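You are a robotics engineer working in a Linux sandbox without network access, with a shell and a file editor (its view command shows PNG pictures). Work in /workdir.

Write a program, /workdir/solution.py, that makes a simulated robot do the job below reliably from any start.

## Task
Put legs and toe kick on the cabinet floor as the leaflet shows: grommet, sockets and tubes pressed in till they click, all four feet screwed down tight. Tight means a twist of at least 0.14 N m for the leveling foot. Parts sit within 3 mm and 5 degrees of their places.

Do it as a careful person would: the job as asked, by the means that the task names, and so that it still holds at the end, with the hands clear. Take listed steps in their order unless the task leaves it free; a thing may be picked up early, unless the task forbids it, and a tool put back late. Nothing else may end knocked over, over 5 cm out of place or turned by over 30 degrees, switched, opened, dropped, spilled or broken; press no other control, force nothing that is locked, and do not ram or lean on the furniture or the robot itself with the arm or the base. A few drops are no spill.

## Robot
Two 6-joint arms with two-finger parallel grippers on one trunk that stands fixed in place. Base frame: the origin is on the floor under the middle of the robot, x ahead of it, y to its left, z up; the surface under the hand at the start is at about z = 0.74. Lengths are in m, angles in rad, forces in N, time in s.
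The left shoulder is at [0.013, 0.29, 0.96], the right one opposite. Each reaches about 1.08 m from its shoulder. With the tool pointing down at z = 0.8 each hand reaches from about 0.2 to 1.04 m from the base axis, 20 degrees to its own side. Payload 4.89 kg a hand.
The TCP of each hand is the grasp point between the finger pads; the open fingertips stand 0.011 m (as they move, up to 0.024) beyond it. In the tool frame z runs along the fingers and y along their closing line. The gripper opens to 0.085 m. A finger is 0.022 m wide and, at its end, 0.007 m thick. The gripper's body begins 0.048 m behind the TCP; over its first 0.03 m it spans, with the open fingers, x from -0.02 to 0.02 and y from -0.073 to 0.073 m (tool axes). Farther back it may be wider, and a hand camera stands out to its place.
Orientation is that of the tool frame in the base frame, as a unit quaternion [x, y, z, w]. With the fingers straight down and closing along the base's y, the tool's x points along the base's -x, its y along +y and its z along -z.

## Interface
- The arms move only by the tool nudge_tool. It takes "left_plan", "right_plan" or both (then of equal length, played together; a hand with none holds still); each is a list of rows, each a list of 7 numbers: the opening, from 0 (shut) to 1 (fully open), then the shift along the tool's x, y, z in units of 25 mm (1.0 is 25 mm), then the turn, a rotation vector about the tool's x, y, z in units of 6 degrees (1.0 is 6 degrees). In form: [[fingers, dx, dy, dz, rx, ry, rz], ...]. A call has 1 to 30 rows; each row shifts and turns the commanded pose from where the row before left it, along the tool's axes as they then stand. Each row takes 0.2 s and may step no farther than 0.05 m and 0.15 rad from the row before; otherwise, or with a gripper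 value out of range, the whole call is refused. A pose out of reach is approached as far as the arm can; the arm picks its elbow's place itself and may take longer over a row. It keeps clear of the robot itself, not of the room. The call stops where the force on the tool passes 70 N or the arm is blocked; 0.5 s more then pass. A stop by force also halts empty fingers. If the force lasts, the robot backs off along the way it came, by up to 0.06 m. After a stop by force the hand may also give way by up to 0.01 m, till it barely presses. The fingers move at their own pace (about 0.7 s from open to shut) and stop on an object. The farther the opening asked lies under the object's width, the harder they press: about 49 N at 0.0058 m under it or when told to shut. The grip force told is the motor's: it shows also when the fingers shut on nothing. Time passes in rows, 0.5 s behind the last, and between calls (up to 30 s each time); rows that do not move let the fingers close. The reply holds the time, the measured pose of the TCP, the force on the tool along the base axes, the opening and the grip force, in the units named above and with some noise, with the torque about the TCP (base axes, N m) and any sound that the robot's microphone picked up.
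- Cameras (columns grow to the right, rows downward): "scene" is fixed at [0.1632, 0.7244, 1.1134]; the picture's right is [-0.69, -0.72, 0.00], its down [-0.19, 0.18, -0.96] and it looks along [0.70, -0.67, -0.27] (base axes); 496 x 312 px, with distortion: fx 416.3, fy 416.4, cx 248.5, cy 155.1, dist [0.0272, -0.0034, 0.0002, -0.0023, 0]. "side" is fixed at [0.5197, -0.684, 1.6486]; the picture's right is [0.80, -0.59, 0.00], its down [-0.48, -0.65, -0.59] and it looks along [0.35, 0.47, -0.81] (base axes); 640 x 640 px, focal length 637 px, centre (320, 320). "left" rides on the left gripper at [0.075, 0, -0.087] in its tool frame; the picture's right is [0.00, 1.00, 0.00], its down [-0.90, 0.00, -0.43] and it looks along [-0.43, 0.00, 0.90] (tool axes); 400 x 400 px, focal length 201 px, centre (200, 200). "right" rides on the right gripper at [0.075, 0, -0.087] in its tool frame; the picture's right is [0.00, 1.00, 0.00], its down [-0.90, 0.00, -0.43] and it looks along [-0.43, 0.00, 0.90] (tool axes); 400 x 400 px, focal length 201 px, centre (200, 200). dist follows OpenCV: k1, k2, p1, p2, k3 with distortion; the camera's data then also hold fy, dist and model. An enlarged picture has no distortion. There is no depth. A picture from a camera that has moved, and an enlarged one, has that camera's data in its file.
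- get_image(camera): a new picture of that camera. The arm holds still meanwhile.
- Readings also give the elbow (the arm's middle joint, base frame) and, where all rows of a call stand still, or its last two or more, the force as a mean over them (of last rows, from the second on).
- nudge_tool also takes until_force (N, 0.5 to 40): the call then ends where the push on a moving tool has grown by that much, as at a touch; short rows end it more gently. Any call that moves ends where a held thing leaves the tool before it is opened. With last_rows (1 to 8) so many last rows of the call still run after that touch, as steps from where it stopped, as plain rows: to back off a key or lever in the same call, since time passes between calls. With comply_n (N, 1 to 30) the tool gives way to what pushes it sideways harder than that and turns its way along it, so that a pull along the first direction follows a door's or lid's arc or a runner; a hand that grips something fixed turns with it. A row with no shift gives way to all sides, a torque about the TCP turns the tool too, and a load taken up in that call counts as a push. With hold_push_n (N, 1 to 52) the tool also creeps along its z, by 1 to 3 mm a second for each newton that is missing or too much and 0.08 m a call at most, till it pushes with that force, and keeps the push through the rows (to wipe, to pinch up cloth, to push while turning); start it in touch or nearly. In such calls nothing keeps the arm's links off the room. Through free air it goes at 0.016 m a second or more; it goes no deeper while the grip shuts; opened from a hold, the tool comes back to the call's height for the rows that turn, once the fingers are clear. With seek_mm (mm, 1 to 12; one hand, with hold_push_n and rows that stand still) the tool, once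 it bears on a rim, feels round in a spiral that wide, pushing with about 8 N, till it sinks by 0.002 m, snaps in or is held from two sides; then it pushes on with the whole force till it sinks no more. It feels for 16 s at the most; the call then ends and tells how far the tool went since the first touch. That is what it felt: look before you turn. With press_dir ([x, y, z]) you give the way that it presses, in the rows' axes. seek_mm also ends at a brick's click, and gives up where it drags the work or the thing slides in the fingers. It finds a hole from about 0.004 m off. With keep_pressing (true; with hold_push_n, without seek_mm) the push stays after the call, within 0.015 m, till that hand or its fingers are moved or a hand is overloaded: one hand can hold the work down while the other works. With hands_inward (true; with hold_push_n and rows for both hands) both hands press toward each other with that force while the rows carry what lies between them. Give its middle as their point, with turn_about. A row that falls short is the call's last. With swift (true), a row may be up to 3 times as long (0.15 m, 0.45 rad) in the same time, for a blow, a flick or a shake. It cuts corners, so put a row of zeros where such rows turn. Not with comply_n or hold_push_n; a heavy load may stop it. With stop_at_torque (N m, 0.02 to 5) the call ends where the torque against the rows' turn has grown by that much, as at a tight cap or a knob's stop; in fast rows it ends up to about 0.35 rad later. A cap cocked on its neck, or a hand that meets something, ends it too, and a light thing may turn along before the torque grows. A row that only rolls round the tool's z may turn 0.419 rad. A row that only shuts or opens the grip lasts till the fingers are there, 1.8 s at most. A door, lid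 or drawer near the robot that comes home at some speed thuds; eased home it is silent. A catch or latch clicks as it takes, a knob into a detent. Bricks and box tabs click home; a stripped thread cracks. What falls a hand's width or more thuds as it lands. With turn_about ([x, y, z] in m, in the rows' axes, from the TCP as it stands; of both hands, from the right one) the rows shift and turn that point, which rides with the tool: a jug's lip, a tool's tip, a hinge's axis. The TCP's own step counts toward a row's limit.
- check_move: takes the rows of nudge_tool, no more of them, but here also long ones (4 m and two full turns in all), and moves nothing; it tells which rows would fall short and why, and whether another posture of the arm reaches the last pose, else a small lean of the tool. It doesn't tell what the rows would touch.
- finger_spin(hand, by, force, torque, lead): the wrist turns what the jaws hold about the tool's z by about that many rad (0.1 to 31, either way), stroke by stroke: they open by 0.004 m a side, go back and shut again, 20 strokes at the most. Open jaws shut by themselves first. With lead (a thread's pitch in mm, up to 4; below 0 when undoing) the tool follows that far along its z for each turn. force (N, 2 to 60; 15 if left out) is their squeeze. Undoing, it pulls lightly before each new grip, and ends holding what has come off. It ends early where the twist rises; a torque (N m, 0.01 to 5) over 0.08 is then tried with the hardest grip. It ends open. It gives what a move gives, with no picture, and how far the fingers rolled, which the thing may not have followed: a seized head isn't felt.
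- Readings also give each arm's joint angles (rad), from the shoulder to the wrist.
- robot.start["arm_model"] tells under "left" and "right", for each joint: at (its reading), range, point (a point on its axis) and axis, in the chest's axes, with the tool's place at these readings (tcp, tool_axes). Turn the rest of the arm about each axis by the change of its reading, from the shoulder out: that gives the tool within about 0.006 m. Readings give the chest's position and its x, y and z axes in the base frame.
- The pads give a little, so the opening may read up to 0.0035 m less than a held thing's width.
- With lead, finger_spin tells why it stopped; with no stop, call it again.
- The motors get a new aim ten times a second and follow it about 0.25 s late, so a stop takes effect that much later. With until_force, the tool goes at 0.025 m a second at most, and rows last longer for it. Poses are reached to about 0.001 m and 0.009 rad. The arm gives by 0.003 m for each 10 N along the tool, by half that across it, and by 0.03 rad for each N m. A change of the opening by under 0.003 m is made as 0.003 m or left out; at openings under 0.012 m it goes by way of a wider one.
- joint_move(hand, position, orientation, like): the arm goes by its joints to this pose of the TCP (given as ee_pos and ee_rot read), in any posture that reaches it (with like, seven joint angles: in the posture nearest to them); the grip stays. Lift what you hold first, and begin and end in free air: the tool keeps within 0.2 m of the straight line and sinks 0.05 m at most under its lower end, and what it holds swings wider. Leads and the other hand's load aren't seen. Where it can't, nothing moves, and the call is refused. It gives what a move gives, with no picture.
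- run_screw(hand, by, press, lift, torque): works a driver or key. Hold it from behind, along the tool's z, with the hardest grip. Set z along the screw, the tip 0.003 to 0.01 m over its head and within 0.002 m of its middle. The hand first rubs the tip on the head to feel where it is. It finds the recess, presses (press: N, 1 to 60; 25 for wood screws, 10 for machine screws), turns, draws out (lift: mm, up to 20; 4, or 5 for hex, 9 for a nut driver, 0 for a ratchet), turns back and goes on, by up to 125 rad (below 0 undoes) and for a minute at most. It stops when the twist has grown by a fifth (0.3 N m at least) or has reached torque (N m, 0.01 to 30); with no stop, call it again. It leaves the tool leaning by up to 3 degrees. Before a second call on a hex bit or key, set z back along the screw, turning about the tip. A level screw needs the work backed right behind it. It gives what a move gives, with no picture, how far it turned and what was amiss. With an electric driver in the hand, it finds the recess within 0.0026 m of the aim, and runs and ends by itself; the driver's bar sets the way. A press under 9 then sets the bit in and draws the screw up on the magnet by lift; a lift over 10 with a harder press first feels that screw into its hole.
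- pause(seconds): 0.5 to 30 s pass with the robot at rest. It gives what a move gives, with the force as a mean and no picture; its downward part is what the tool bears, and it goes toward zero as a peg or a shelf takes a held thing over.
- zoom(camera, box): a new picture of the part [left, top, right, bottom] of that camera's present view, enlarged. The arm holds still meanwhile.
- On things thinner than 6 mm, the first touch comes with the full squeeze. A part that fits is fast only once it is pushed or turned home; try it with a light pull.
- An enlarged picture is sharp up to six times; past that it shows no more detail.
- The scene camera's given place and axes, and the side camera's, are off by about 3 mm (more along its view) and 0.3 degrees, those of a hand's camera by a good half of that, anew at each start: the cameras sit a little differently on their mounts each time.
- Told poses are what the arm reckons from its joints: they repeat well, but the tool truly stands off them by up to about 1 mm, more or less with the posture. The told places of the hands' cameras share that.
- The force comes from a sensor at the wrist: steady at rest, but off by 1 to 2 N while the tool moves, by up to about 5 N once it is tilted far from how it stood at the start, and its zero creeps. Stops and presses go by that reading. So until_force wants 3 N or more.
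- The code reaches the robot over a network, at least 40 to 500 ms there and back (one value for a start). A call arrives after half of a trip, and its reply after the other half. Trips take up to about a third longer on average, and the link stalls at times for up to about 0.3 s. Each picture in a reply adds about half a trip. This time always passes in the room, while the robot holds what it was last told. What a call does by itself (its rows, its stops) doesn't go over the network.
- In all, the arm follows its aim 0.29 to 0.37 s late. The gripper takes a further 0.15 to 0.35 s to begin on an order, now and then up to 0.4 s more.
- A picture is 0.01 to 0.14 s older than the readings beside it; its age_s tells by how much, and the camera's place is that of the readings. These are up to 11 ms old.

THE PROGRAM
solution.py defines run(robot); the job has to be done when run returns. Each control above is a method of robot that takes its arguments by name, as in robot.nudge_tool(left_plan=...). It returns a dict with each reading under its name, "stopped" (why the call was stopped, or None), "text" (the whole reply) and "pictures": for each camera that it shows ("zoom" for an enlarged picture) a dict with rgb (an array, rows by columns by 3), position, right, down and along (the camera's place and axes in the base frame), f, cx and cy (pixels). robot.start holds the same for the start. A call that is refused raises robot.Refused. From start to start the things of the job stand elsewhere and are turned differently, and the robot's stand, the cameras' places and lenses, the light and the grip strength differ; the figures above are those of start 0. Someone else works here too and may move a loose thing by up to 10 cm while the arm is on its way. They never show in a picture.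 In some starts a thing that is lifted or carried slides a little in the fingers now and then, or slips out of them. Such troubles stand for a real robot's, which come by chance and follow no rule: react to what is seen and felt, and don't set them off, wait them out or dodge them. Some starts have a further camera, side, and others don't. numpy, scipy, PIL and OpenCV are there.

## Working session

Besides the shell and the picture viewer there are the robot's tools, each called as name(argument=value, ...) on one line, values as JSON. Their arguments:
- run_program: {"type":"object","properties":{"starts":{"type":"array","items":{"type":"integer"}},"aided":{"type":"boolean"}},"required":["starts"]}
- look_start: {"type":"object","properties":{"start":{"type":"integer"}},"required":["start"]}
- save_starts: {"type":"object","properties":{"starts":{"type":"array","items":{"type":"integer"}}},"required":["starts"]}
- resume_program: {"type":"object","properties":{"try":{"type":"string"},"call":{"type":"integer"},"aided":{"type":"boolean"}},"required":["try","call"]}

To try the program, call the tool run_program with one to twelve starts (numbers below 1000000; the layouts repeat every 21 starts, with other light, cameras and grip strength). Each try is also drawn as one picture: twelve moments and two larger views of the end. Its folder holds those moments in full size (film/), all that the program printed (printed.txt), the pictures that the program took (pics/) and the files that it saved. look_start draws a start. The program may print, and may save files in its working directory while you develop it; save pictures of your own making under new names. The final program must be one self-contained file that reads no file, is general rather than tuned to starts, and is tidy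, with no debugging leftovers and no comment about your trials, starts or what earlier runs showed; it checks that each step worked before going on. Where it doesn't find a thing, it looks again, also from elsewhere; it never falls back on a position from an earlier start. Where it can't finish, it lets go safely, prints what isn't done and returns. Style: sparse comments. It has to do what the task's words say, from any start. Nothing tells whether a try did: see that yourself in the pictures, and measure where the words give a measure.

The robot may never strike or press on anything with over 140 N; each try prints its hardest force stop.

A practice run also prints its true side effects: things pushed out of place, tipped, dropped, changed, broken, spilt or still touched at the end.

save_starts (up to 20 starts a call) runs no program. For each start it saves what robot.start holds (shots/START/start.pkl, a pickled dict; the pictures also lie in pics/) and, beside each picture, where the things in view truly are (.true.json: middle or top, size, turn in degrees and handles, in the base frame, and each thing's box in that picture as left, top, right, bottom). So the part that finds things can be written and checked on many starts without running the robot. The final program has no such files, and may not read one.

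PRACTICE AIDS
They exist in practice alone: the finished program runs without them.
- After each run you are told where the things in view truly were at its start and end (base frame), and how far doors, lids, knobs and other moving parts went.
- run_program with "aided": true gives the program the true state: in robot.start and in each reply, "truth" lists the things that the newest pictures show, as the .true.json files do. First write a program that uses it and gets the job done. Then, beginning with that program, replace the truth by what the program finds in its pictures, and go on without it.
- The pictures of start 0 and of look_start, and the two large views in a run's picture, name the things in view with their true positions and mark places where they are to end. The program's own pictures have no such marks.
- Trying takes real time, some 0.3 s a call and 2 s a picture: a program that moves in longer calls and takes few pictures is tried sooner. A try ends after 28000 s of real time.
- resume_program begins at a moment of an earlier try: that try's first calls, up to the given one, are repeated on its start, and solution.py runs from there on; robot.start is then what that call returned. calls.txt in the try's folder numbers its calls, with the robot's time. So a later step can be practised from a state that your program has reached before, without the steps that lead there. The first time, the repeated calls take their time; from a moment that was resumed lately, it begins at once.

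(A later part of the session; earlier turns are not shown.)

```bash
cd /workdir && ls && wc -l src/*.py devwrap.py && cat src/a_kin.py src/b_shapes.py
```

```text
cal.pkl
chk.py
devwrap.py
dv.py
exp1.py
exp2.py
exp3.py
exp4.py
exp5.py
explib.py
lf.pkl
mk.sh
mont.py
o1.txt
o2.txt
pics
r1.pkl
r2.pkl
runs
shots
solution.py
src
start0
t1.py
t2.py
t3.py
t4.py
t5.py
truth.py
view
vt.py
  153 src/a_kin.py
  156 src/b_shapes.py
  125 src/c_view.py
   71 src/d_panel.py
  146 src/e_find.py
  258 src/f_plan.py
  103 src/g_arm.py
  303 src/h_job.py
   76 devwrap.py
 1391 total
"""Fits the grommet, sockets, tubes, toe kick and feet to the cabinet floor, using the hand cameras."""
import contextlib
import functools
import itertools
from collections import namedtuple

import cv2
import numpy as np
from scipy import ndimage
from scipy.optimize import least_squares
from scipy.spatial.transform import Rotation

X, Y, Z = np.eye(3)
DEG = np.pi / 180
TABLE = 0.74
FULL_OPEN = 0.085
GIVE = 0.00055  # m that the arm yields for each N of downward push
TOOL_DOWN = np.diag([-1.0, 1.0, -1.0])


class Trouble(Exception):
    """A step did not work; it may be tried again."""


# ---------------------------------------------------------------- geometry

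def norm(v):
    return float(np.linalg.norm(v))


def unit(v):
    return v / np.maximum(np.linalg.norm(v, axis=-1, keepdims=True), 1e-12)


def cross(a, b):
    return np.array([a[1] * b[2] - a[2] * b[1], a[2] * b[0] - a[0] * b[2], a[0] * b[1] - a[1] * b[0]])


def turn(rotvec):
    return cv2.Rodrigues(np.asarray(rotvec, float))[0]


def rotvec(R):
    return Rotation.from_matrix(R).as_rotvec()


def pose(p, R=None):
    T = np.eye(4)
    T[:3, 3] = p
    if R is not None:
        T[:3, :3] = R
    return T


def inverse(T):
    return pose(-T[:3, :3].T @ T[:3, 3], T[:3, :3].T)


def carry(T, points):
    return np.asarray(points) @ T[:3, :3].T + T[:3, 3]


def shifted(T, by):
    return pose(T[:3, 3] + by, T[:3, :3])


def turned_about(T, point, by):
    R = turn(by)
    return pose(point + R @ (T[:3, 3] - point), R @ T[:3, :3])


def gap(A, B):
    return norm(A[:3, 3] - B[:3, 3]), norm(rotvec(A[:3, :3].T @ B[:3, :3]))


def aimed(yaw, lean=0.0):
    """Tool axes pointing down, leant toward the heading yaw."""
    return turn(Z * yaw) @ turn(-Y * lean) @ TOOL_DOWN


def standing(p, axis):
    """A frame at p with z along axis and y level."""
    y = cross(Z, axis)
    y = unit(y) if norm(y) > 1e-6 else Y
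    return pose(p, np.column_stack([cross(y, axis), y, axis]))


def between(A, B, step=0.04, swing=0.13):
    shift, angle = gap(A, B)
    n = int(max(1, np.ceil(shift / step), np.ceil(angle / swing)))
    w = rotvec(A[:3, :3].T @ B[:3, :3])
    return [pose(A[:3, 3] + (B[:3, 3] - A[:3, 3]) * k / n, A[:3, :3] @ turn(w * k / n)) for k in range(1, n + 1)]


class Kinematics:
    """Closed-form model of one arm, in its elbow-up, wrist-out posture. The left arm mirrors the right."""

    def __init__(self, model, chest):
        point, axis = np.array(model["point"]), np.array(model["axis"])
        self.mirror = np.array([1, -np.sign(point[0][1]), 1])
        self.base = point[0] + chest
        self.upper = norm(cross(point[3] - point[1], axis[1]))
        self.fore = norm(cross(point[4] - point[3], axis[1]))
        self.offset = abs((point[5] - point[0]) @ axis[1])
        self.wrist = abs((point[6] - point[5]) @ axis[5])
        self.tool = abs((model["tcp"] - point[5]) @ axis[6])
        self.low, self.high = np.delete(model["range"], 2, axis=0).T + [[0.08], [-0.08]]
        self.low[2], self.low[4], self.high[4] = 0.2, 0.4, np.pi - 0.4

    def solve(self, T):
        x, z = T[:3, 0] * self.mirror, T[:3, 2] * self.mirror
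        w = (T[:3, 3] - self.base) * self.mirror - self.tool * z
        q1 = np.arctan2(w[1], w[0]) - np.arcsin(min(1, self.offset / np.hypot(w[0], w[1])))
        out, side = np.array([np.cos(q1), np.sin(q1), 0]), np.array([-np.sin(q1), np.cos(q1), 0])
        u = unit(cross(z, side))
        r, h = (w - self.wrist * u) @ out, w[2] - self.wrist * u[2]
        bend = (r * r + h * h - self.upper ** 2 - self.fore ** 2) / (2 * self.upper * self.fore)
        if abs(bend) > 1:
            return None
        q3 = np.arccos(bend)
        q2 = np.arctan2(r, h) - np.arctan2(self.fore * np.sin(q3), self.upper + self.fore * bend)
        q = np.array([q1, q2, q3, q2 + q3 + np.arctan2(u[2], u @ out), np.arccos(np.clip(z @ side, -1, 1)),
                      np.arctan2(x @ cross(u, z), -x @ u)])
        return q if np.all((q > self.low) & (q < self.high)) else None

    def within_reach(self, T):
        """The pose, drawn toward the shoulder as far as need be; None if that is no help."""
        inward = unit((self.base - T[:3, 3]) * [1, 1, 0])
        nearer = (shifted(T, by * inward) for by in np.arange(0, 0.3, 0.01))
        return next((U for U in nearer if self.solve(U) is not None), None)

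    def chain(self, q):
        out, side = np.array([np.cos(q[0]), np.sin(q[0]), 0]), np.array([-np.sin(q[0]), np.cos(q[0]), 0])
        elbow = self.upper * (np.sin(q[1]) * out + np.cos(q[1]) * Z)
        first = elbow + self.fore * (np.sin(q[1] + q[2]) * out + np.cos(q[1] + q[2]) * Z)
        pitch = q[3] - q[1] - q[2]
        u = np.cos(pitch) * out + np.sin(pitch) * Z
        second = first + self.offset * side
        z = np.cos(q[4]) * side + np.sin(q[4]) * cross(side, u)
        x = np.sin(q[5]) * cross(u, z) - np.cos(q[5]) * u
        joints = np.array([elbow, first, second, second + self.wrist * u]) * self.mirror + self.base
        return joints, x * self.mirror, z * self.mirror

    def forward(self, q):
        joints, x, z = self.chain(q)
        return pose(joints[3] + self.tool * z, np.column_stack([x, cross(z, x), z]))

    def balls(self, q):
        elbow, first, second, third = self.chain(q)[0]
        fore = first + np.linspace(0.1, 1, 8)[:, None] * (elbow - first)
        across = first + np.linspace(-0.25, 1, 5)[:, None] * (second - first)
        along = second + np.array([[-0.15], [0.4], [1.0]]) * (third - second)
        return np.vstack([fore, across, along]), np.r_[np.full(6, 0.045), 0.06, 0.065, np.full(8, 0.047)]


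# ---------------------------------------------------------------- the parts and the hand

def circle(centre, radius, count=48):
    a = np.linspace(0, 2 * np.pi, count, endpoint=False)
    out = np.column_stack([np.cos(a), np.sin(a), 0 * a])
    return centre + radius * out, np.cross(Z, out)


def line(a, b, spacing=0.003):
    points = np.linspace(a, b, max(4, int(norm(b - a) / spacing)))[1:-1]
    return points, np.tile(unit(b - a), (len(points), 1))


def corners(*spans):
    return np.stack(np.meshgrid(*spans, indexing="ij"), axis=-1).reshape(-1, len(spans)).astype(float)


def block(centre, half, radius=0.0):
    """A box whose upright edges are grown outward by radius."""
    return pose(centre), np.array(half, float), radius


class Round:
    """A turned part. Its frame has z up as it is fitted; its measures are given in mm and degrees."""

    def __init__(self, name, tone, rests, profile, rims, drums, width, grip_at, lowest, steepest, seat, entry):
        self.name, self.tone, self.rests, self.steepest = name, tone, np.array(rests) * DEG, steepest * DEG
        self.profile, self.rims, drums = (np.array(sizes) / 1000 for sizes in (profile, rims, drums))
        self.width, self.grip_at, self.lowest, self.seat, self.entry = np.array([width, grip_at, lowest, seat, entry]) / 1000
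        self.radius, self.height = self.profile.max(axis=0)
        self.middle = Z * self.height / 2
        self.section = np.zeros((400, 120), np.uint8)
        cv2.fillPoly(self.section, [np.round((self.profile * 4000 + [-0.5, 3.5]) * 16).astype(np.int32)], 1, shift=4)
        self.blocks = [block(Z * (low + high) / 2, Z * (high - low) / 2, r) for r, low, high in drums]
        self.hull = np.vstack([circle(Z * h, r, 12)[0] for r, low, high in drums
                               for h in np.linspace(low, high, 2 + int((high - low) / 0.02))])

    def inside(self, p):
        column = np.minimum(np.hypot(p[..., 0], p[..., 1]) * 4000, 119).astype(int)
        return self.section[np.clip(p[..., 2] * 4000 + 4, 0, 399).astype(int), column] > 0

    def edges(self, eye):
        found = [circle(Z * h, r) for r, h in self.rims]
        for (r0, h0), (r1, h1) in zip(self.profile, self.profile[1:]):
            if r0 == r1 and h1 - h0 > 0.008 and norm(eye[:2]) > r0:
                for side in (-1, 1):
                    a = np.arctan2(eye[1], eye[0]) + side * np.arccos(r0 / norm(eye[:2]))
                    foot = r0 * np.array([np.cos(a), np.sin(a), 0])
                    found.append(line(foot + Z * h0, foot + Z * h1, 0.002))
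        points, tangents = map(np.vstack, zip(*found))
        return points, tangents, np.full(len(points), self.tone)


class Kick:
    """The toe kick. Its frame lies under the board's middle, with y toward the rings."""
    name, tone = "toe kick", 1
    length, width, height, rest_height = 0.32, 0.016, 0.075, 0.008
    rings = np.array([[-0.115, 0.039, 0], [0.115, 0.039, 0]])
    bore, rim, ring_low, ring_high = 0.0168, 0.0215, 0.032, 0.044
    grip_at, lowest, steepest, entry = 0.064, 0.03, 30 * DEG, 0.061
    middle = Z * grip_at
    hull = np.vstack([corners(np.linspace(-0.16, 0.16, 17), (-0.008, 0.008), (0, 0.035, 0.075)),
                      circle(rings[0] + Z * ring_low, rim, 12)[0], circle(rings[1] + Z * ring_low, rim, 12)[0]])
    blocks = [block((0, 0, 0.0375), (0.16, 0.008, 0.0375)),
              block(rings[0] + Z * 0.038, Z * 0.006, rim), block(rings[1] + Z * 0.038, Z * 0.006, rim)]

    def inside(self, p):
        x, y, z = np.abs(p[..., 0]), p[..., 1], p[..., 2]
        r = np.hypot(x - self.rings[1, 0], y - self.rings[1, 1])
        board = (x < self.length / 2) & (np.abs(y) < self.width / 2) & (z > 0) & (z < self.height)
        stem = (np.abs(x - self.rings[1, 0]) < 0.009) & (y > 0) & (y < self.rings[1, 1])
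        return board | ((r > self.bore) & ((r < self.rim) | stem) & (z > self.ring_low) & (z < self.ring_high))

    def edges(self, eye):
        a, b, c, d = corners((-self.length / 2, self.length / 2), (-self.width / 2, self.width / 2), [self.height])
        board = [line(a, c, 0.006), line(b, d, 0.006), line(a, b, 0.002), line(c, d, 0.002)]
        rings = [circle(p + Z * h, r, 36) for p in self.rings for r in (self.bore, self.rim)
                 for h in (self.ring_low, self.ring_high)]
        points, tangents = map(np.vstack, zip(*board, *rings))
        return points, tangents, np.where(points[:, 2] > self.ring_high + 0.001, 1, -1)


class Hole:
    tone, middle = -1, np.zeros(3)

    def __init__(self, radius):
        self.radius = radius

    def inside(self, p):
        return (np.hypot(p[..., 0], p[..., 1]) < self.radius) & (np.abs(p[..., 2]) < 0.0015)

    def edges(self, eye):
        return *circle(np.zeros(3), self.radius), np.full(48, self.tone)


GROMMET = Round("grommet", tone=1, rests=(0, 180, 90),
                profile=[(15.7, 0), (18, 0), (19.6, 2), (19.6, 12), (25, 12), (25, 22), (17.7, 22), (15.7, 20)],
                rims=[(15.7, 0), (18, 0), (19.6, 2), (25, 12), (25, 22), (15.7, 20)],
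                drums=[(19.6, 0, 12), (25, 12, 22)],
                width=50, grip_at=19, lowest=13.5, steepest=15, seat=-12, entry=12)
SOCKET = Round("socket", tone=-1, rests=(0, 180, 105),
               profile=[(0, 0), (15, 0), (17.1, 2.2), (17.1, 12), (27, 12), (27, 17), (21, 17), (21, 39), (17.3, 39),
                        (15.3, 37), (15.3, 17), (0, 17)],
               rims=[(15, 0), (17.1, 2.2), (27, 12), (27, 17), (21, 39), (15.3, 37)],
               drums=[(17.1, 0, 12), (27, 12, 17), (21, 17, 39)],
               width=42, grip_at=32, lowest=19, steepest=45, seat=-12, entry=12)
TUBE = Round("tube", tone=0, rests=(90, 0, 180),
             profile=[(11, 0), (14, 0), (15, 1.5), (15, 57), (13, 61), (13, 86), (12, 88), (10, 88)],
             rims=[(11, 0), (14.5, 0.5), (15, 57), (12.5, 87.5), (10, 88)],
             drums=[(15, 0, 58), (13, 58, 88)],
             width=30, grip_at=44, lowest=28, steepest=55, seat=5, entry=22)
FOOT = Round("foot", tone=-1, rests=(0, 180, 76),
             profile=[(14, 2), (16, 0), (20, 0), (20, 24), (26, 24), (26, 36), (0, 36), (0, 24), (14, 24)],
             rims=[(14, 2), (20, 0), (26, 24), (26, 36)],
             drums=[(20, 0, 24), (27, 24, 36)],
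             width=54, grip_at=30, lowest=12, steepest=50, seat=81, entry=12)
KICK = Kick()

PANEL_THICKNESS = 0.018
PANEL_MIDDLE, PANEL_HALF = np.array([-0.01, 0, -0.009]), np.array([0.12, 0.16, 0.009])
LEAFLET_HALF, LEAFLET_LEAN = np.array([0.004, 0.21, 0.15]), 29 * DEG
THREAD_PITCH, THREAD_TURNS = 0.003, 3
HOLES = np.array([[0, 0, 0], [0.065, 0.115, 0], [0.065, -0.115, 0], [-0.065, 0.115, 0], [-0.065, -0.115, 0]])
HOLE_SHAPES = [Hole(0.020)] + [Hole(0.0175)] * 4
CAMERA_MOUNT = pose([0.075, 0, -0.087], np.column_stack([Y, unit(-0.9026 * X - 0.4305 * Z),
                                                          unit(0.9026 * Z - 0.4305 * X)]))


def fingertip(opening):
    """How far the fingertips stand beyond the TCP."""
    return np.sqrt(0.0571 ** 2 - (opening / 2 - 0.0049) ** 2) - 0.032


def hand_blocks(opening):
    """Convex pieces that cover the gripper as its camera sees it."""
    y, tip = opening / 2, fingertip(opening)
    finger = corners((-0.012, 0.012), (y - 0.0005, y + 0.015), (tip - 0.04, tip + 0.001))
    links = np.vstack([corners((-0.02, 0.02), (y + 0.001, y + 0.03), [tip - 0.04]),
                       corners((-0.02, 0.02), (0.006, 0.075), [-0.07])])
    palm = corners((-0.02, 0.022), (-0.03, 0.03), (-0.085, -0.048))
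    return [finger, links, finger * [1, -1, 1], links * [1, -1, 1], palm]


@functools.cache
def hand_balls(opening):
    """The hand as balls, for keeping it clear of things."""
    y, tip = opening / 2, fingertip(opening)
    side = np.vstack([corners((-0.008, 0, 0.008), (y + 0.002, y + 0.005), tip - np.array([0.003, 0.012, 0.024]), [0.003]),
                      corners([0], [y + 0.006], tip - np.array([0.018, 0.03]), [0.011]),
                      [[0, y + 0.016, tip - 0.052, 0.022], [0, y / 2 + 0.033, -0.066, 0.024], [0, 0.02, -0.07, 0.024]]])
    body = [[0, 0, -z, 0.043] for z in (0.1, 0.13, 0.165, 0.2)] + [[0, 0, -0.28, 0.047]]
    fittings = [[0.08, 0, -0.096, 0.024], [0.055, 0, -0.112, 0.012], [-0.043, 0, -0.108, 0.028]]
    balls = np.vstack([side, side * [1, -1, 1, 1], body, fittings])
    return balls[:, :3], balls[:, 3]
```

```bash
cd /workdir && cat src/g_arm.py src/h_job.py
```

```text
# ---------------------------------------------------------------- moving

class Lost(Trouble):
    """The held part has left the fingers."""


class Arm:
    """One arm. It keeps track of its commanded pose, aim, since rows are steps from there."""

    def __init__(self, robot, side):
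        self.robot, self.side, self.reading = robot, side, robot.start
        self.kin = Kinematics(robot.start["arm_model"][side], np.array(robot.start["chest position"]))
        self.outward = 1 if side == "left" else -1
        self.aim, self.opening, self.correction = self.tool, FULL_OPEN, np.eye(4)
        self.load, self.hold, self.clicked = None, None, False

    def read(self, name):
        return np.array(self.reading[f"{self.side}_{name}"], float)

    @property
    def tool(self):
        return pose(self.read("ee_pos"), Rotation.from_quat(self.read("ee_rot")).as_matrix())

    @property
    def force(self):
        return self.read("contact_force")

    @property
    def width(self):
        return float(self.read("gripper_width"))

    def take(self, reply):
        self.reading = reply
        self.clicked |= any(sound in str(reply.get("heard")) for sound in ("snap", "click"))

    def check_load(self):
        if self.load and self.width < self.load.shape.width - 0.008:
            raise Lost(f"the {self.load.shape.name} slipped out of the fingers")

    def follow(self, path, **stops):
        """Runs through tool poses, one a row. Tells whether it got to the end without a stop."""
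        for first in range(0, len(path), 30):
            piece = [self.aim] + path[first:first + 30]
            steps = [inverse(A) @ B for A, B in zip(piece, piece[1:])]
            rows = [[min(1, self.opening / FULL_OPEN), *(S[:3, 3] / 0.025).tolist(), *(rotvec(S[:3, :3]) / (6 * DEG)).tolist()]
                    for S in steps]
            self.take(self.robot.nudge_tool(**{self.side + "_plan": rows}, **stops))
            self.aim = piece[-1]
            if self.reading["stopped"]:
                self.aim = self.tool
            self.check_load()
            if self.reading["stopped"]:
                return False
        return True

    def glide(self, path):
        """Follows a path through free air, and eases aim toward the pose that was reached."""
        if not self.follow(path):
            raise Trouble(f"the {self.side} arm was stopped: {self.reading['stopped']}")
        shift, angle = gap(self.aim, self.tool)
        far = shift > 0.002 or angle > 0.015
        self.aim = self.tool if far else between(self.aim, self.tool, shift / 3.5 + 1e-9)[0]

    def straight(self, goal, step=0.02):
        self.glide(between(self.aim, goal, step))

    def feel(self, goal, force):
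        """Moves slowly toward the goal; tells whether it got there without a touch."""
        return self.follow(between(self.aim, goal, 0.005), until_force=force)

    def jaws(self, opening):
        if opening > 0 and self.load and opening > self.load.shape.width:
            self.load = None
        self.opening = opening
        self.follow([self.aim])

    def rest(self):
        self.take(self.robot.pause(seconds=0.5))
        self.check_load()

    def look(self):
        self.rest()
        picture = self.robot.zoom(camera=self.side, box=[0, 0, 400, 400])["pictures"]["zoom"]
        return View(picture, self.read("ee_pos"), self.width, self.correction)

    def press(self, base, most=52):
        """Pushes down harder step by step until a click is heard, then takes the load off again."""
        for _ in range(12):
            push = self.force[2] - base[2]
            if self.clicked or push > most - 3:
                break
            if not self.follow(between(self.aim, shifted(self.aim, -Z * GIVE * min(10, most - push)), 0.002)):
                break
        self.unload(base)

    def unload(self, base):
        for _ in range(4):
            push = self.force[2] - base[2]
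            if push < 4:
                break
            self.follow(between(self.aim, shifted(self.aim, Z * GIVE * 0.8 * (push - 1)), 0.004))


# ---------------------------------------------------------------- the job

# Places to look from, for the left hand: x, y, z, heading and lean in degrees. The right hand mirrors them.
OVERVIEW = [(0.76, 0.42, 1.05, 0, 0), (0.92, 0.36, 1.02, 0, 15), (0.78, 0.2, 1.05, 0, 0)]
ELSEWHERE = [(0.66, 0.3, 1.02, 0, 0), (0.7, 0.02, 1.05, 0, 0), (0.8, 0.28, 1.02, 90, 0), (0.9, 0.5, 1.0, 0, 15),
             (0.8, 0.4, 1.02, -90, 0), (0.92, 0.15, 1.02, 0, 20), (0.66, 0.55, 1.02, 0, 0), (0.8, 0.1, 1.02, -90, 0)]
PANEL_VIEWS = [(0, 0), (0, 25), (80, 0), (-90, 0), (-100, -25), (-170, -20)]
STEPS = [(GROMMET, [0]), (SOCKET, [1, 2, 3, 4]), (TUBE, [1, 2, 3, 4]), (KICK, [0]), (FOOT, [1, 2, 3, 4])]


class Job:
    def __init__(self, robot):
        self.arms = [Arm(robot, "left"), Arm(robot, "right")]
        self.bench, self.tumbled = None, False
        self.to_do = [(shape, hole) for shape, holes in STEPS for hole in holes]

    # ---- getting about

    def travel(self, arm, goal):
        for other in self.arms:
            if other is not arm and other.aim[1, 3] * other.outward < 0.35:
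                self.park(other)
        if self.bench:
            arm.glide(self.bench.route(arm, goal, arm.load))
        else:
            joints = np.linspace(arm.kin.solve(arm.aim), arm.kin.solve(goal), 150)
            arm.glide(thinned([arm.kin.forward(q) for q in joints]))

    def park(self, arm):
        goal = pose([0.58, 0.5 * arm.outward, 1.03], aimed(0))
        arm.glide(self.bench.route(arm, goal) if self.bench else between(arm.aim, goal))

    def look_from(self, arm, x, y, z, heading, lean):
        T = pose([x, y * arm.outward, z], aimed(heading * arm.outward * DEG, lean * DEG))
        self.travel(arm, arm.kin.within_reach(T))
        return arm.look()

    def look_at(self, arm, point, distance, heading=0.0, lean=0.0):
        R = aimed(heading, lean)
        T = arm.kin.within_reach(pose(point - R @ (distance * unit(Z - 0.2 * X) + CAMERA_MOUNT[:3, 3]), R))
        if T is None:
            raise Trouble("no pose to look from")
        self.travel(arm, T)
        return arm.look()

    # ---- finding things

    def survey(self):
        """Finds the panel, calibrates both cameras on it, and finds the leaflet and the parts."""
        panel, overviews, closeups, panels = None, [], [], []
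        for arm in self.arms:
            views = [self.look_from(arm, *place) for place in OVERVIEW]
            further = (self.look_from(arm, *place) for place in ELSEWHERE[1:])
            found = (find_panel(view) for view in itertools.chain(views[::-1], further))
            panel = next((T for T in found if T is not None), None) if panel is None else panel
            if panel is None:
                raise Trouble("the panel was not found")
            near = [self.look_at(arm, panel[:3, 3], 0.29, heading * arm.outward * DEG, lean * DEG)
                    for heading, lean in PANEL_VIEWS]
            arm.correction, panel = calibrate(near, panel)
            for view in views + near:
                view.correct(arm.correction)
            overviews, closeups, panels = overviews + views, closeups + near, panels + [panel]
            self.travel(arm, pose([0.58, 0.5 * arm.outward, 1.03], aimed(0)))
        self.bench = Bench(between(*panels, gap(*panels)[0] / 1.5 + 1e-9)[0], self.arms)
        self.bench.add_leaflet(find_leaflet(overviews + closeups, self.bench.panel)[1])
        self.find_toe_kick(overviews)
        for view in overviews + closeups[::6]:
            self.notice(view)
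        self.search(self.all_found)
        self.bench.known_ground += [thing.middle for thing in self.bench.things if thing.sightings > 1]

    def find_toe_kick(self, views):
        further = (self.look_from(arm, *place) for arm in self.arms for place in ELSEWHERE)
        for view in itertools.chain(views, further):
            score, T = find_kick(view, self.bench.panel)
            if score > 2.5:
                self.bench.things.append(Thing(KICK, T))
                self.bench.fixtures.append((T @ pose(0.006 * Z), (0.09, 0.03, 0.014), 0))
                return
        raise Trouble("the toe kick was not found")

    def all_found(self):
        wanted = [shape for shape, _ in self.to_do if shape is not KICK]
        return all(len(self.bench.loose(shape)) >= wanted.count(shape) for shape in wanted)

    def search(self, enough, near=None):
        """Looks over the bench from one place after another until enough has been found."""
        for arm in sorted(self.arms, key=lambda arm: 0 if near is None else -arm.outward * near[1]):
            for place in ELSEWHERE + OVERVIEW:
                if enough():
                    return
                with contextlib.suppress(Trouble):
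                    self.notice(self.look_from(arm, *place))

    def notice(self, view, near=None):
        """Brings the list of loose parts up to date with a view."""
        bench = self.bench
        fixed = [thing for thing in bench.things if thing.fitted or thing.shape is KICK]
        screens = bench.screens + [points for thing in fixed for points in thing.screens]

        def wanted(point):
            return near is None or norm((point - near)[:2]) < 0.17

        known = [thing for thing in bench.things if thing not in fixed]
        for shape, T, _ in find_rounds(view, bench.panel, screens, wanted, self.tumbled):
            seen = Thing(shape, T, norm(carry(T, shape.middle) - view.eye))
            if bench.solids(TABLE, *known).distances(seen.middle[None])[0] < 0.008:
                continue
            same = [thing for thing in known if overlap(shape, T, thing.shape, thing.T)]
            if not same:
                bench.things.append(seen)
                known.append(seen)
                continue
            thing = min(same, key=lambda thing: (thing.shape is not shape, norm(thing.middle - seen.middle)))
            thing.sightings += thing.shape is shape
            if seen.seen_from < max(thing.seen_from, 0.25) or norm(thing.middle - seen.middle) > 0.015:
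                thing.shape, thing.T, thing.seen_from = shape, T, seen.seen_from
            thing.last_view = view
        plastic = np.maximum.reduce(list(paints(view, bench.panel).values()))
        for thing in known:
            outline = carry(thing.T, thing.shape.middle + 0.7 * (thing.shape.hull - thing.shape.middle))
            if view.shown(outline) > 0.9 and sample(plastic, view.project(outline)).mean() < 0.3:
                bench.things.remove(thing)

    def confirm(self, move):
        """Looks at a part from just above it. Gives the pose to take it from, or None if it needs a new plan."""
        arm, thing, before = move.arm, move.thing, move.thing.T
        shape, view = thing.shape, arm.look()
        if shape is KICK:
            T, strength = fit(KICK, before, view, [0.008 * X, 0.008 * Y], [0.05 * Z])
            if strength < 0.7:
                raise Trouble("the toe kick is not where it was")
            thing.T = T
        else:
            self.notice(view, thing.middle)
            if thing.last_view is not view and thing in self.bench.things:
                self.bench.things.remove(thing)
            if thing not in self.bench.things or thing.shape is not shape:
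                return None
        shift, angle = gap(before @ pose(shape.middle), thing.T @ pose(shape.middle))
        pick = thing.T @ inverse(before) @ move.pick
        solids = self.bench.solids(self.bench.ground(thing.middle), thing)
        room = min(solids.room(arm, T, move.grasp.opening) for T in (pick, backed(pick, 0.02), shifted(pick, Z * HOVER)))
        return pick if shift < 0.012 and angle < 0.2 and room > 0.002 else None

    # ---- handling

    def pick_up(self, move):
        arm, thing = move.arm, move.thing
        arm.opening = FULL_OPEN
        self.travel(arm, backed(move.pick))
        pick = self.confirm(move)
        if pick is None:
            return False
        arm.opening = move.grasp.opening
        arm.glide(between(arm.aim, backed(pick)) + [backed(pick)] * 2)
        arm.feel(pick, 7)
        if gap(arm.tool, pick)[0] > 0.002:
            arm.straight(backed(pick))
            raise Trouble(f"the hand met something on its way to the {thing.shape.name}")
        arm.jaws(0)
        arm.rest()
        if abs(arm.width - (thing.shape.width - 0.001)) > 0.003:
            arm.jaws(move.grasp.opening)
            arm.straight(backed(pick))
            raise Trouble(f"the fingers did not close on the {thing.shape.name}")
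        arm.load, arm.hold = thing, inverse(move.grasp.tool)
        arm.straight(shifted(pick, Z * HOVER), 0.01)
        return True

    def check_hold(self, arm):
        """Finds how the part really sits in the fingers."""
        shape, view = arm.load.shape, arm.look()
        T, (x, y, z) = view.tool @ arm.hold, view.tool[:3, :3].T
        close, as_held = fit(shape, T, view, [0.0006 * x, 0.0006 * z], [0.01 * y])
        moved, as_moved = fit(shape, T, view, [0.012 * x, 0.012 * z], [0.22 * y])
        self.debug = view, T, close, as_held, moved, as_moved
        if as_moved > as_held + 0.05:
            arm.hold = inverse(view.tool) @ moved

    def carry_over(self, move, rise):
        """Brings the held part to hover over its goal. Gives the tool's pose for the part at the goal."""
        arm, goal = move.arm, move.put @ inverse(move.grasp.tool)
        self.travel(arm, shifted(goal @ inverse(arm.hold), Z * rise))
        self.check_hold(arm)
        return goal @ inverse(arm.hold)

    def let_go(self, arm, opening):
        arm.jaws(opening)
        arm.aim = arm.tool
        arm.straight(backed(arm.aim), 0.0125)

    def put_down(self, move):
        arm, thing = move.arm, move.thing
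        put = self.carry_over(move, HOVER)
        arm.straight(shifted(put, 0.012 * Z))
        base = arm.force
        arm.feel(shifted(put, -0.006 * Z), 4)
        arm.unload(base)
        thing.T, thing.seen_from = move.goal, 1.0
        self.let_go(arm, move.grasp.opening)

    def lower_in(self, arm, put, entry):
        """Lowers the held part into its seat; tells whether it has passed the seat's mouth."""
        above = shifted(put, Z * (entry + 0.005))
        arm.straight(above)
        miss = (above - arm.tool)[:3, 3] * [1, 1, 0]
        base = arm.force
        arm.follow([shifted(arm.aim, miss)])
        for force in (5, 7, 9):
            arm.feel(shifted(arm.aim, Z * (put[2, 3] - 0.002 - force * GIVE - arm.aim[2, 3])), force)
            if arm.tool[2, 3] - put[2, 3] < min(0.006, entry - 0.006):
                return True, base
            aside = (arm.force - base) * [1, 1, 0]
            arm.follow([shifted(arm.aim, 0.0008 * unit(aside) * ramp(norm(aside), 0.7, 2))])
        return False, base

    def insert(self, move):
        arm, thing, shape = move.arm, move.thing, move.thing.shape
        arm.clicked = False
        offsets = [np.zeros(3)] * 2 + [*circle(Z * 0, 0.0025, 6)[0], *circle(Z * 0, 0.005, 8)[0]]
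        for offset in offsets:
            put = shifted(self.carry_over(move, shape.entry + 0.025), offset)
            entered, base = self.lower_in(arm, put, shape.entry)
            if entered:
                break
            arm.straight(shifted(put, Z * (shape.entry + 0.025)), 0.01)
        else:
            raise Trouble(f"the {shape.name} would not go into its seat")
        if shape in (KICK, FOOT):
            arm.unload(base)
        else:
            arm.press(base)
        thing.T, thing.fitted = move.goal, True
        self.let_go(arm, move.grasp.opening)

    def screw(self, foot):
        plan = self.bench.stroke(foot)
        if plan is None:
            raise Trouble("no arm can turn the foot")
        arm, grasp, start, stroke = plan
        centre, turned = foot.T[:3, 3], 0.0

        def at(angle):
            return shifted(turned_about(start, centre, -Z * angle), -Z * THREAD_PITCH * min(3.2, (turned + angle) / (2 * np.pi)))

        arm.opening = grasp.opening
        self.travel(arm, backed(start, 0.03))
        if not arm.feel(start, 7):
            raise Trouble("the hand met something on its way to the foot")
        while turned < 2 * np.pi * (THREAD_TURNS + 2):
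            arm.jaws(FOOT.width - 0.005)
            arm.rest()
            base, angles = arm.read("moment")[2], [0.0]
            while angles[-1] < stroke:
                near_end = turned + angles[-1] > 2 * np.pi * (THREAD_TURNS - 0.2)
                angles.append(min(stroke, angles[-1] + (0.02 if near_end else 0.14)))
            if not arm.follow([at(a) for a in angles[1:]], stop_at_torque=0.25):
                for _ in range(6):
                    arm.rest()
                    if arm.read("moment")[2] - base > 0.3:
                        foot.T = shifted(foot.T, -Z * THREAD_PITCH * THREAD_TURNS)
                        self.let_go(arm, grasp.opening)
                        return
                    arm.follow([turned_about(arm.aim, centre, -Z * 0.01)])
            arm.jaws(grasp.opening)
            back = [shifted(turned_about(arm.aim, centre, Z * a), Z * 0) for a in np.linspace(0, stroke, 2 + int(stroke / 0.14))[1:]]
            turned += stroke
            arm.glide(back + [at(0)])
        self.let_go(arm, grasp.opening)
        raise Trouble("the foot did not come tight")

    def fit_part(self, shape, hole):
        goal = self.bench.seat(shape, hole)
        for _ in range(8):
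            move = self.bench.plan(self.bench.loose(shape), goal)
            if move is None:
                raise Trouble(f"no {shape.name} was found within reach")
            if not self.pick_up(move):
                continue
            if not move.final:
                self.put_down(move)
                continue
            self.insert(move)
            if shape is FOOT:
                self.screw(move.thing)
            return
        raise Trouble(f"the {shape.name} could not be brought to its place")

    def work(self):
        self.survey()
        while self.to_do:
            self.fit_part(*self.to_do[0])
            self.to_do.pop(0)
        for arm in self.arms:
            self.park(arm)


def run(robot):
    Job(robot).work()
```

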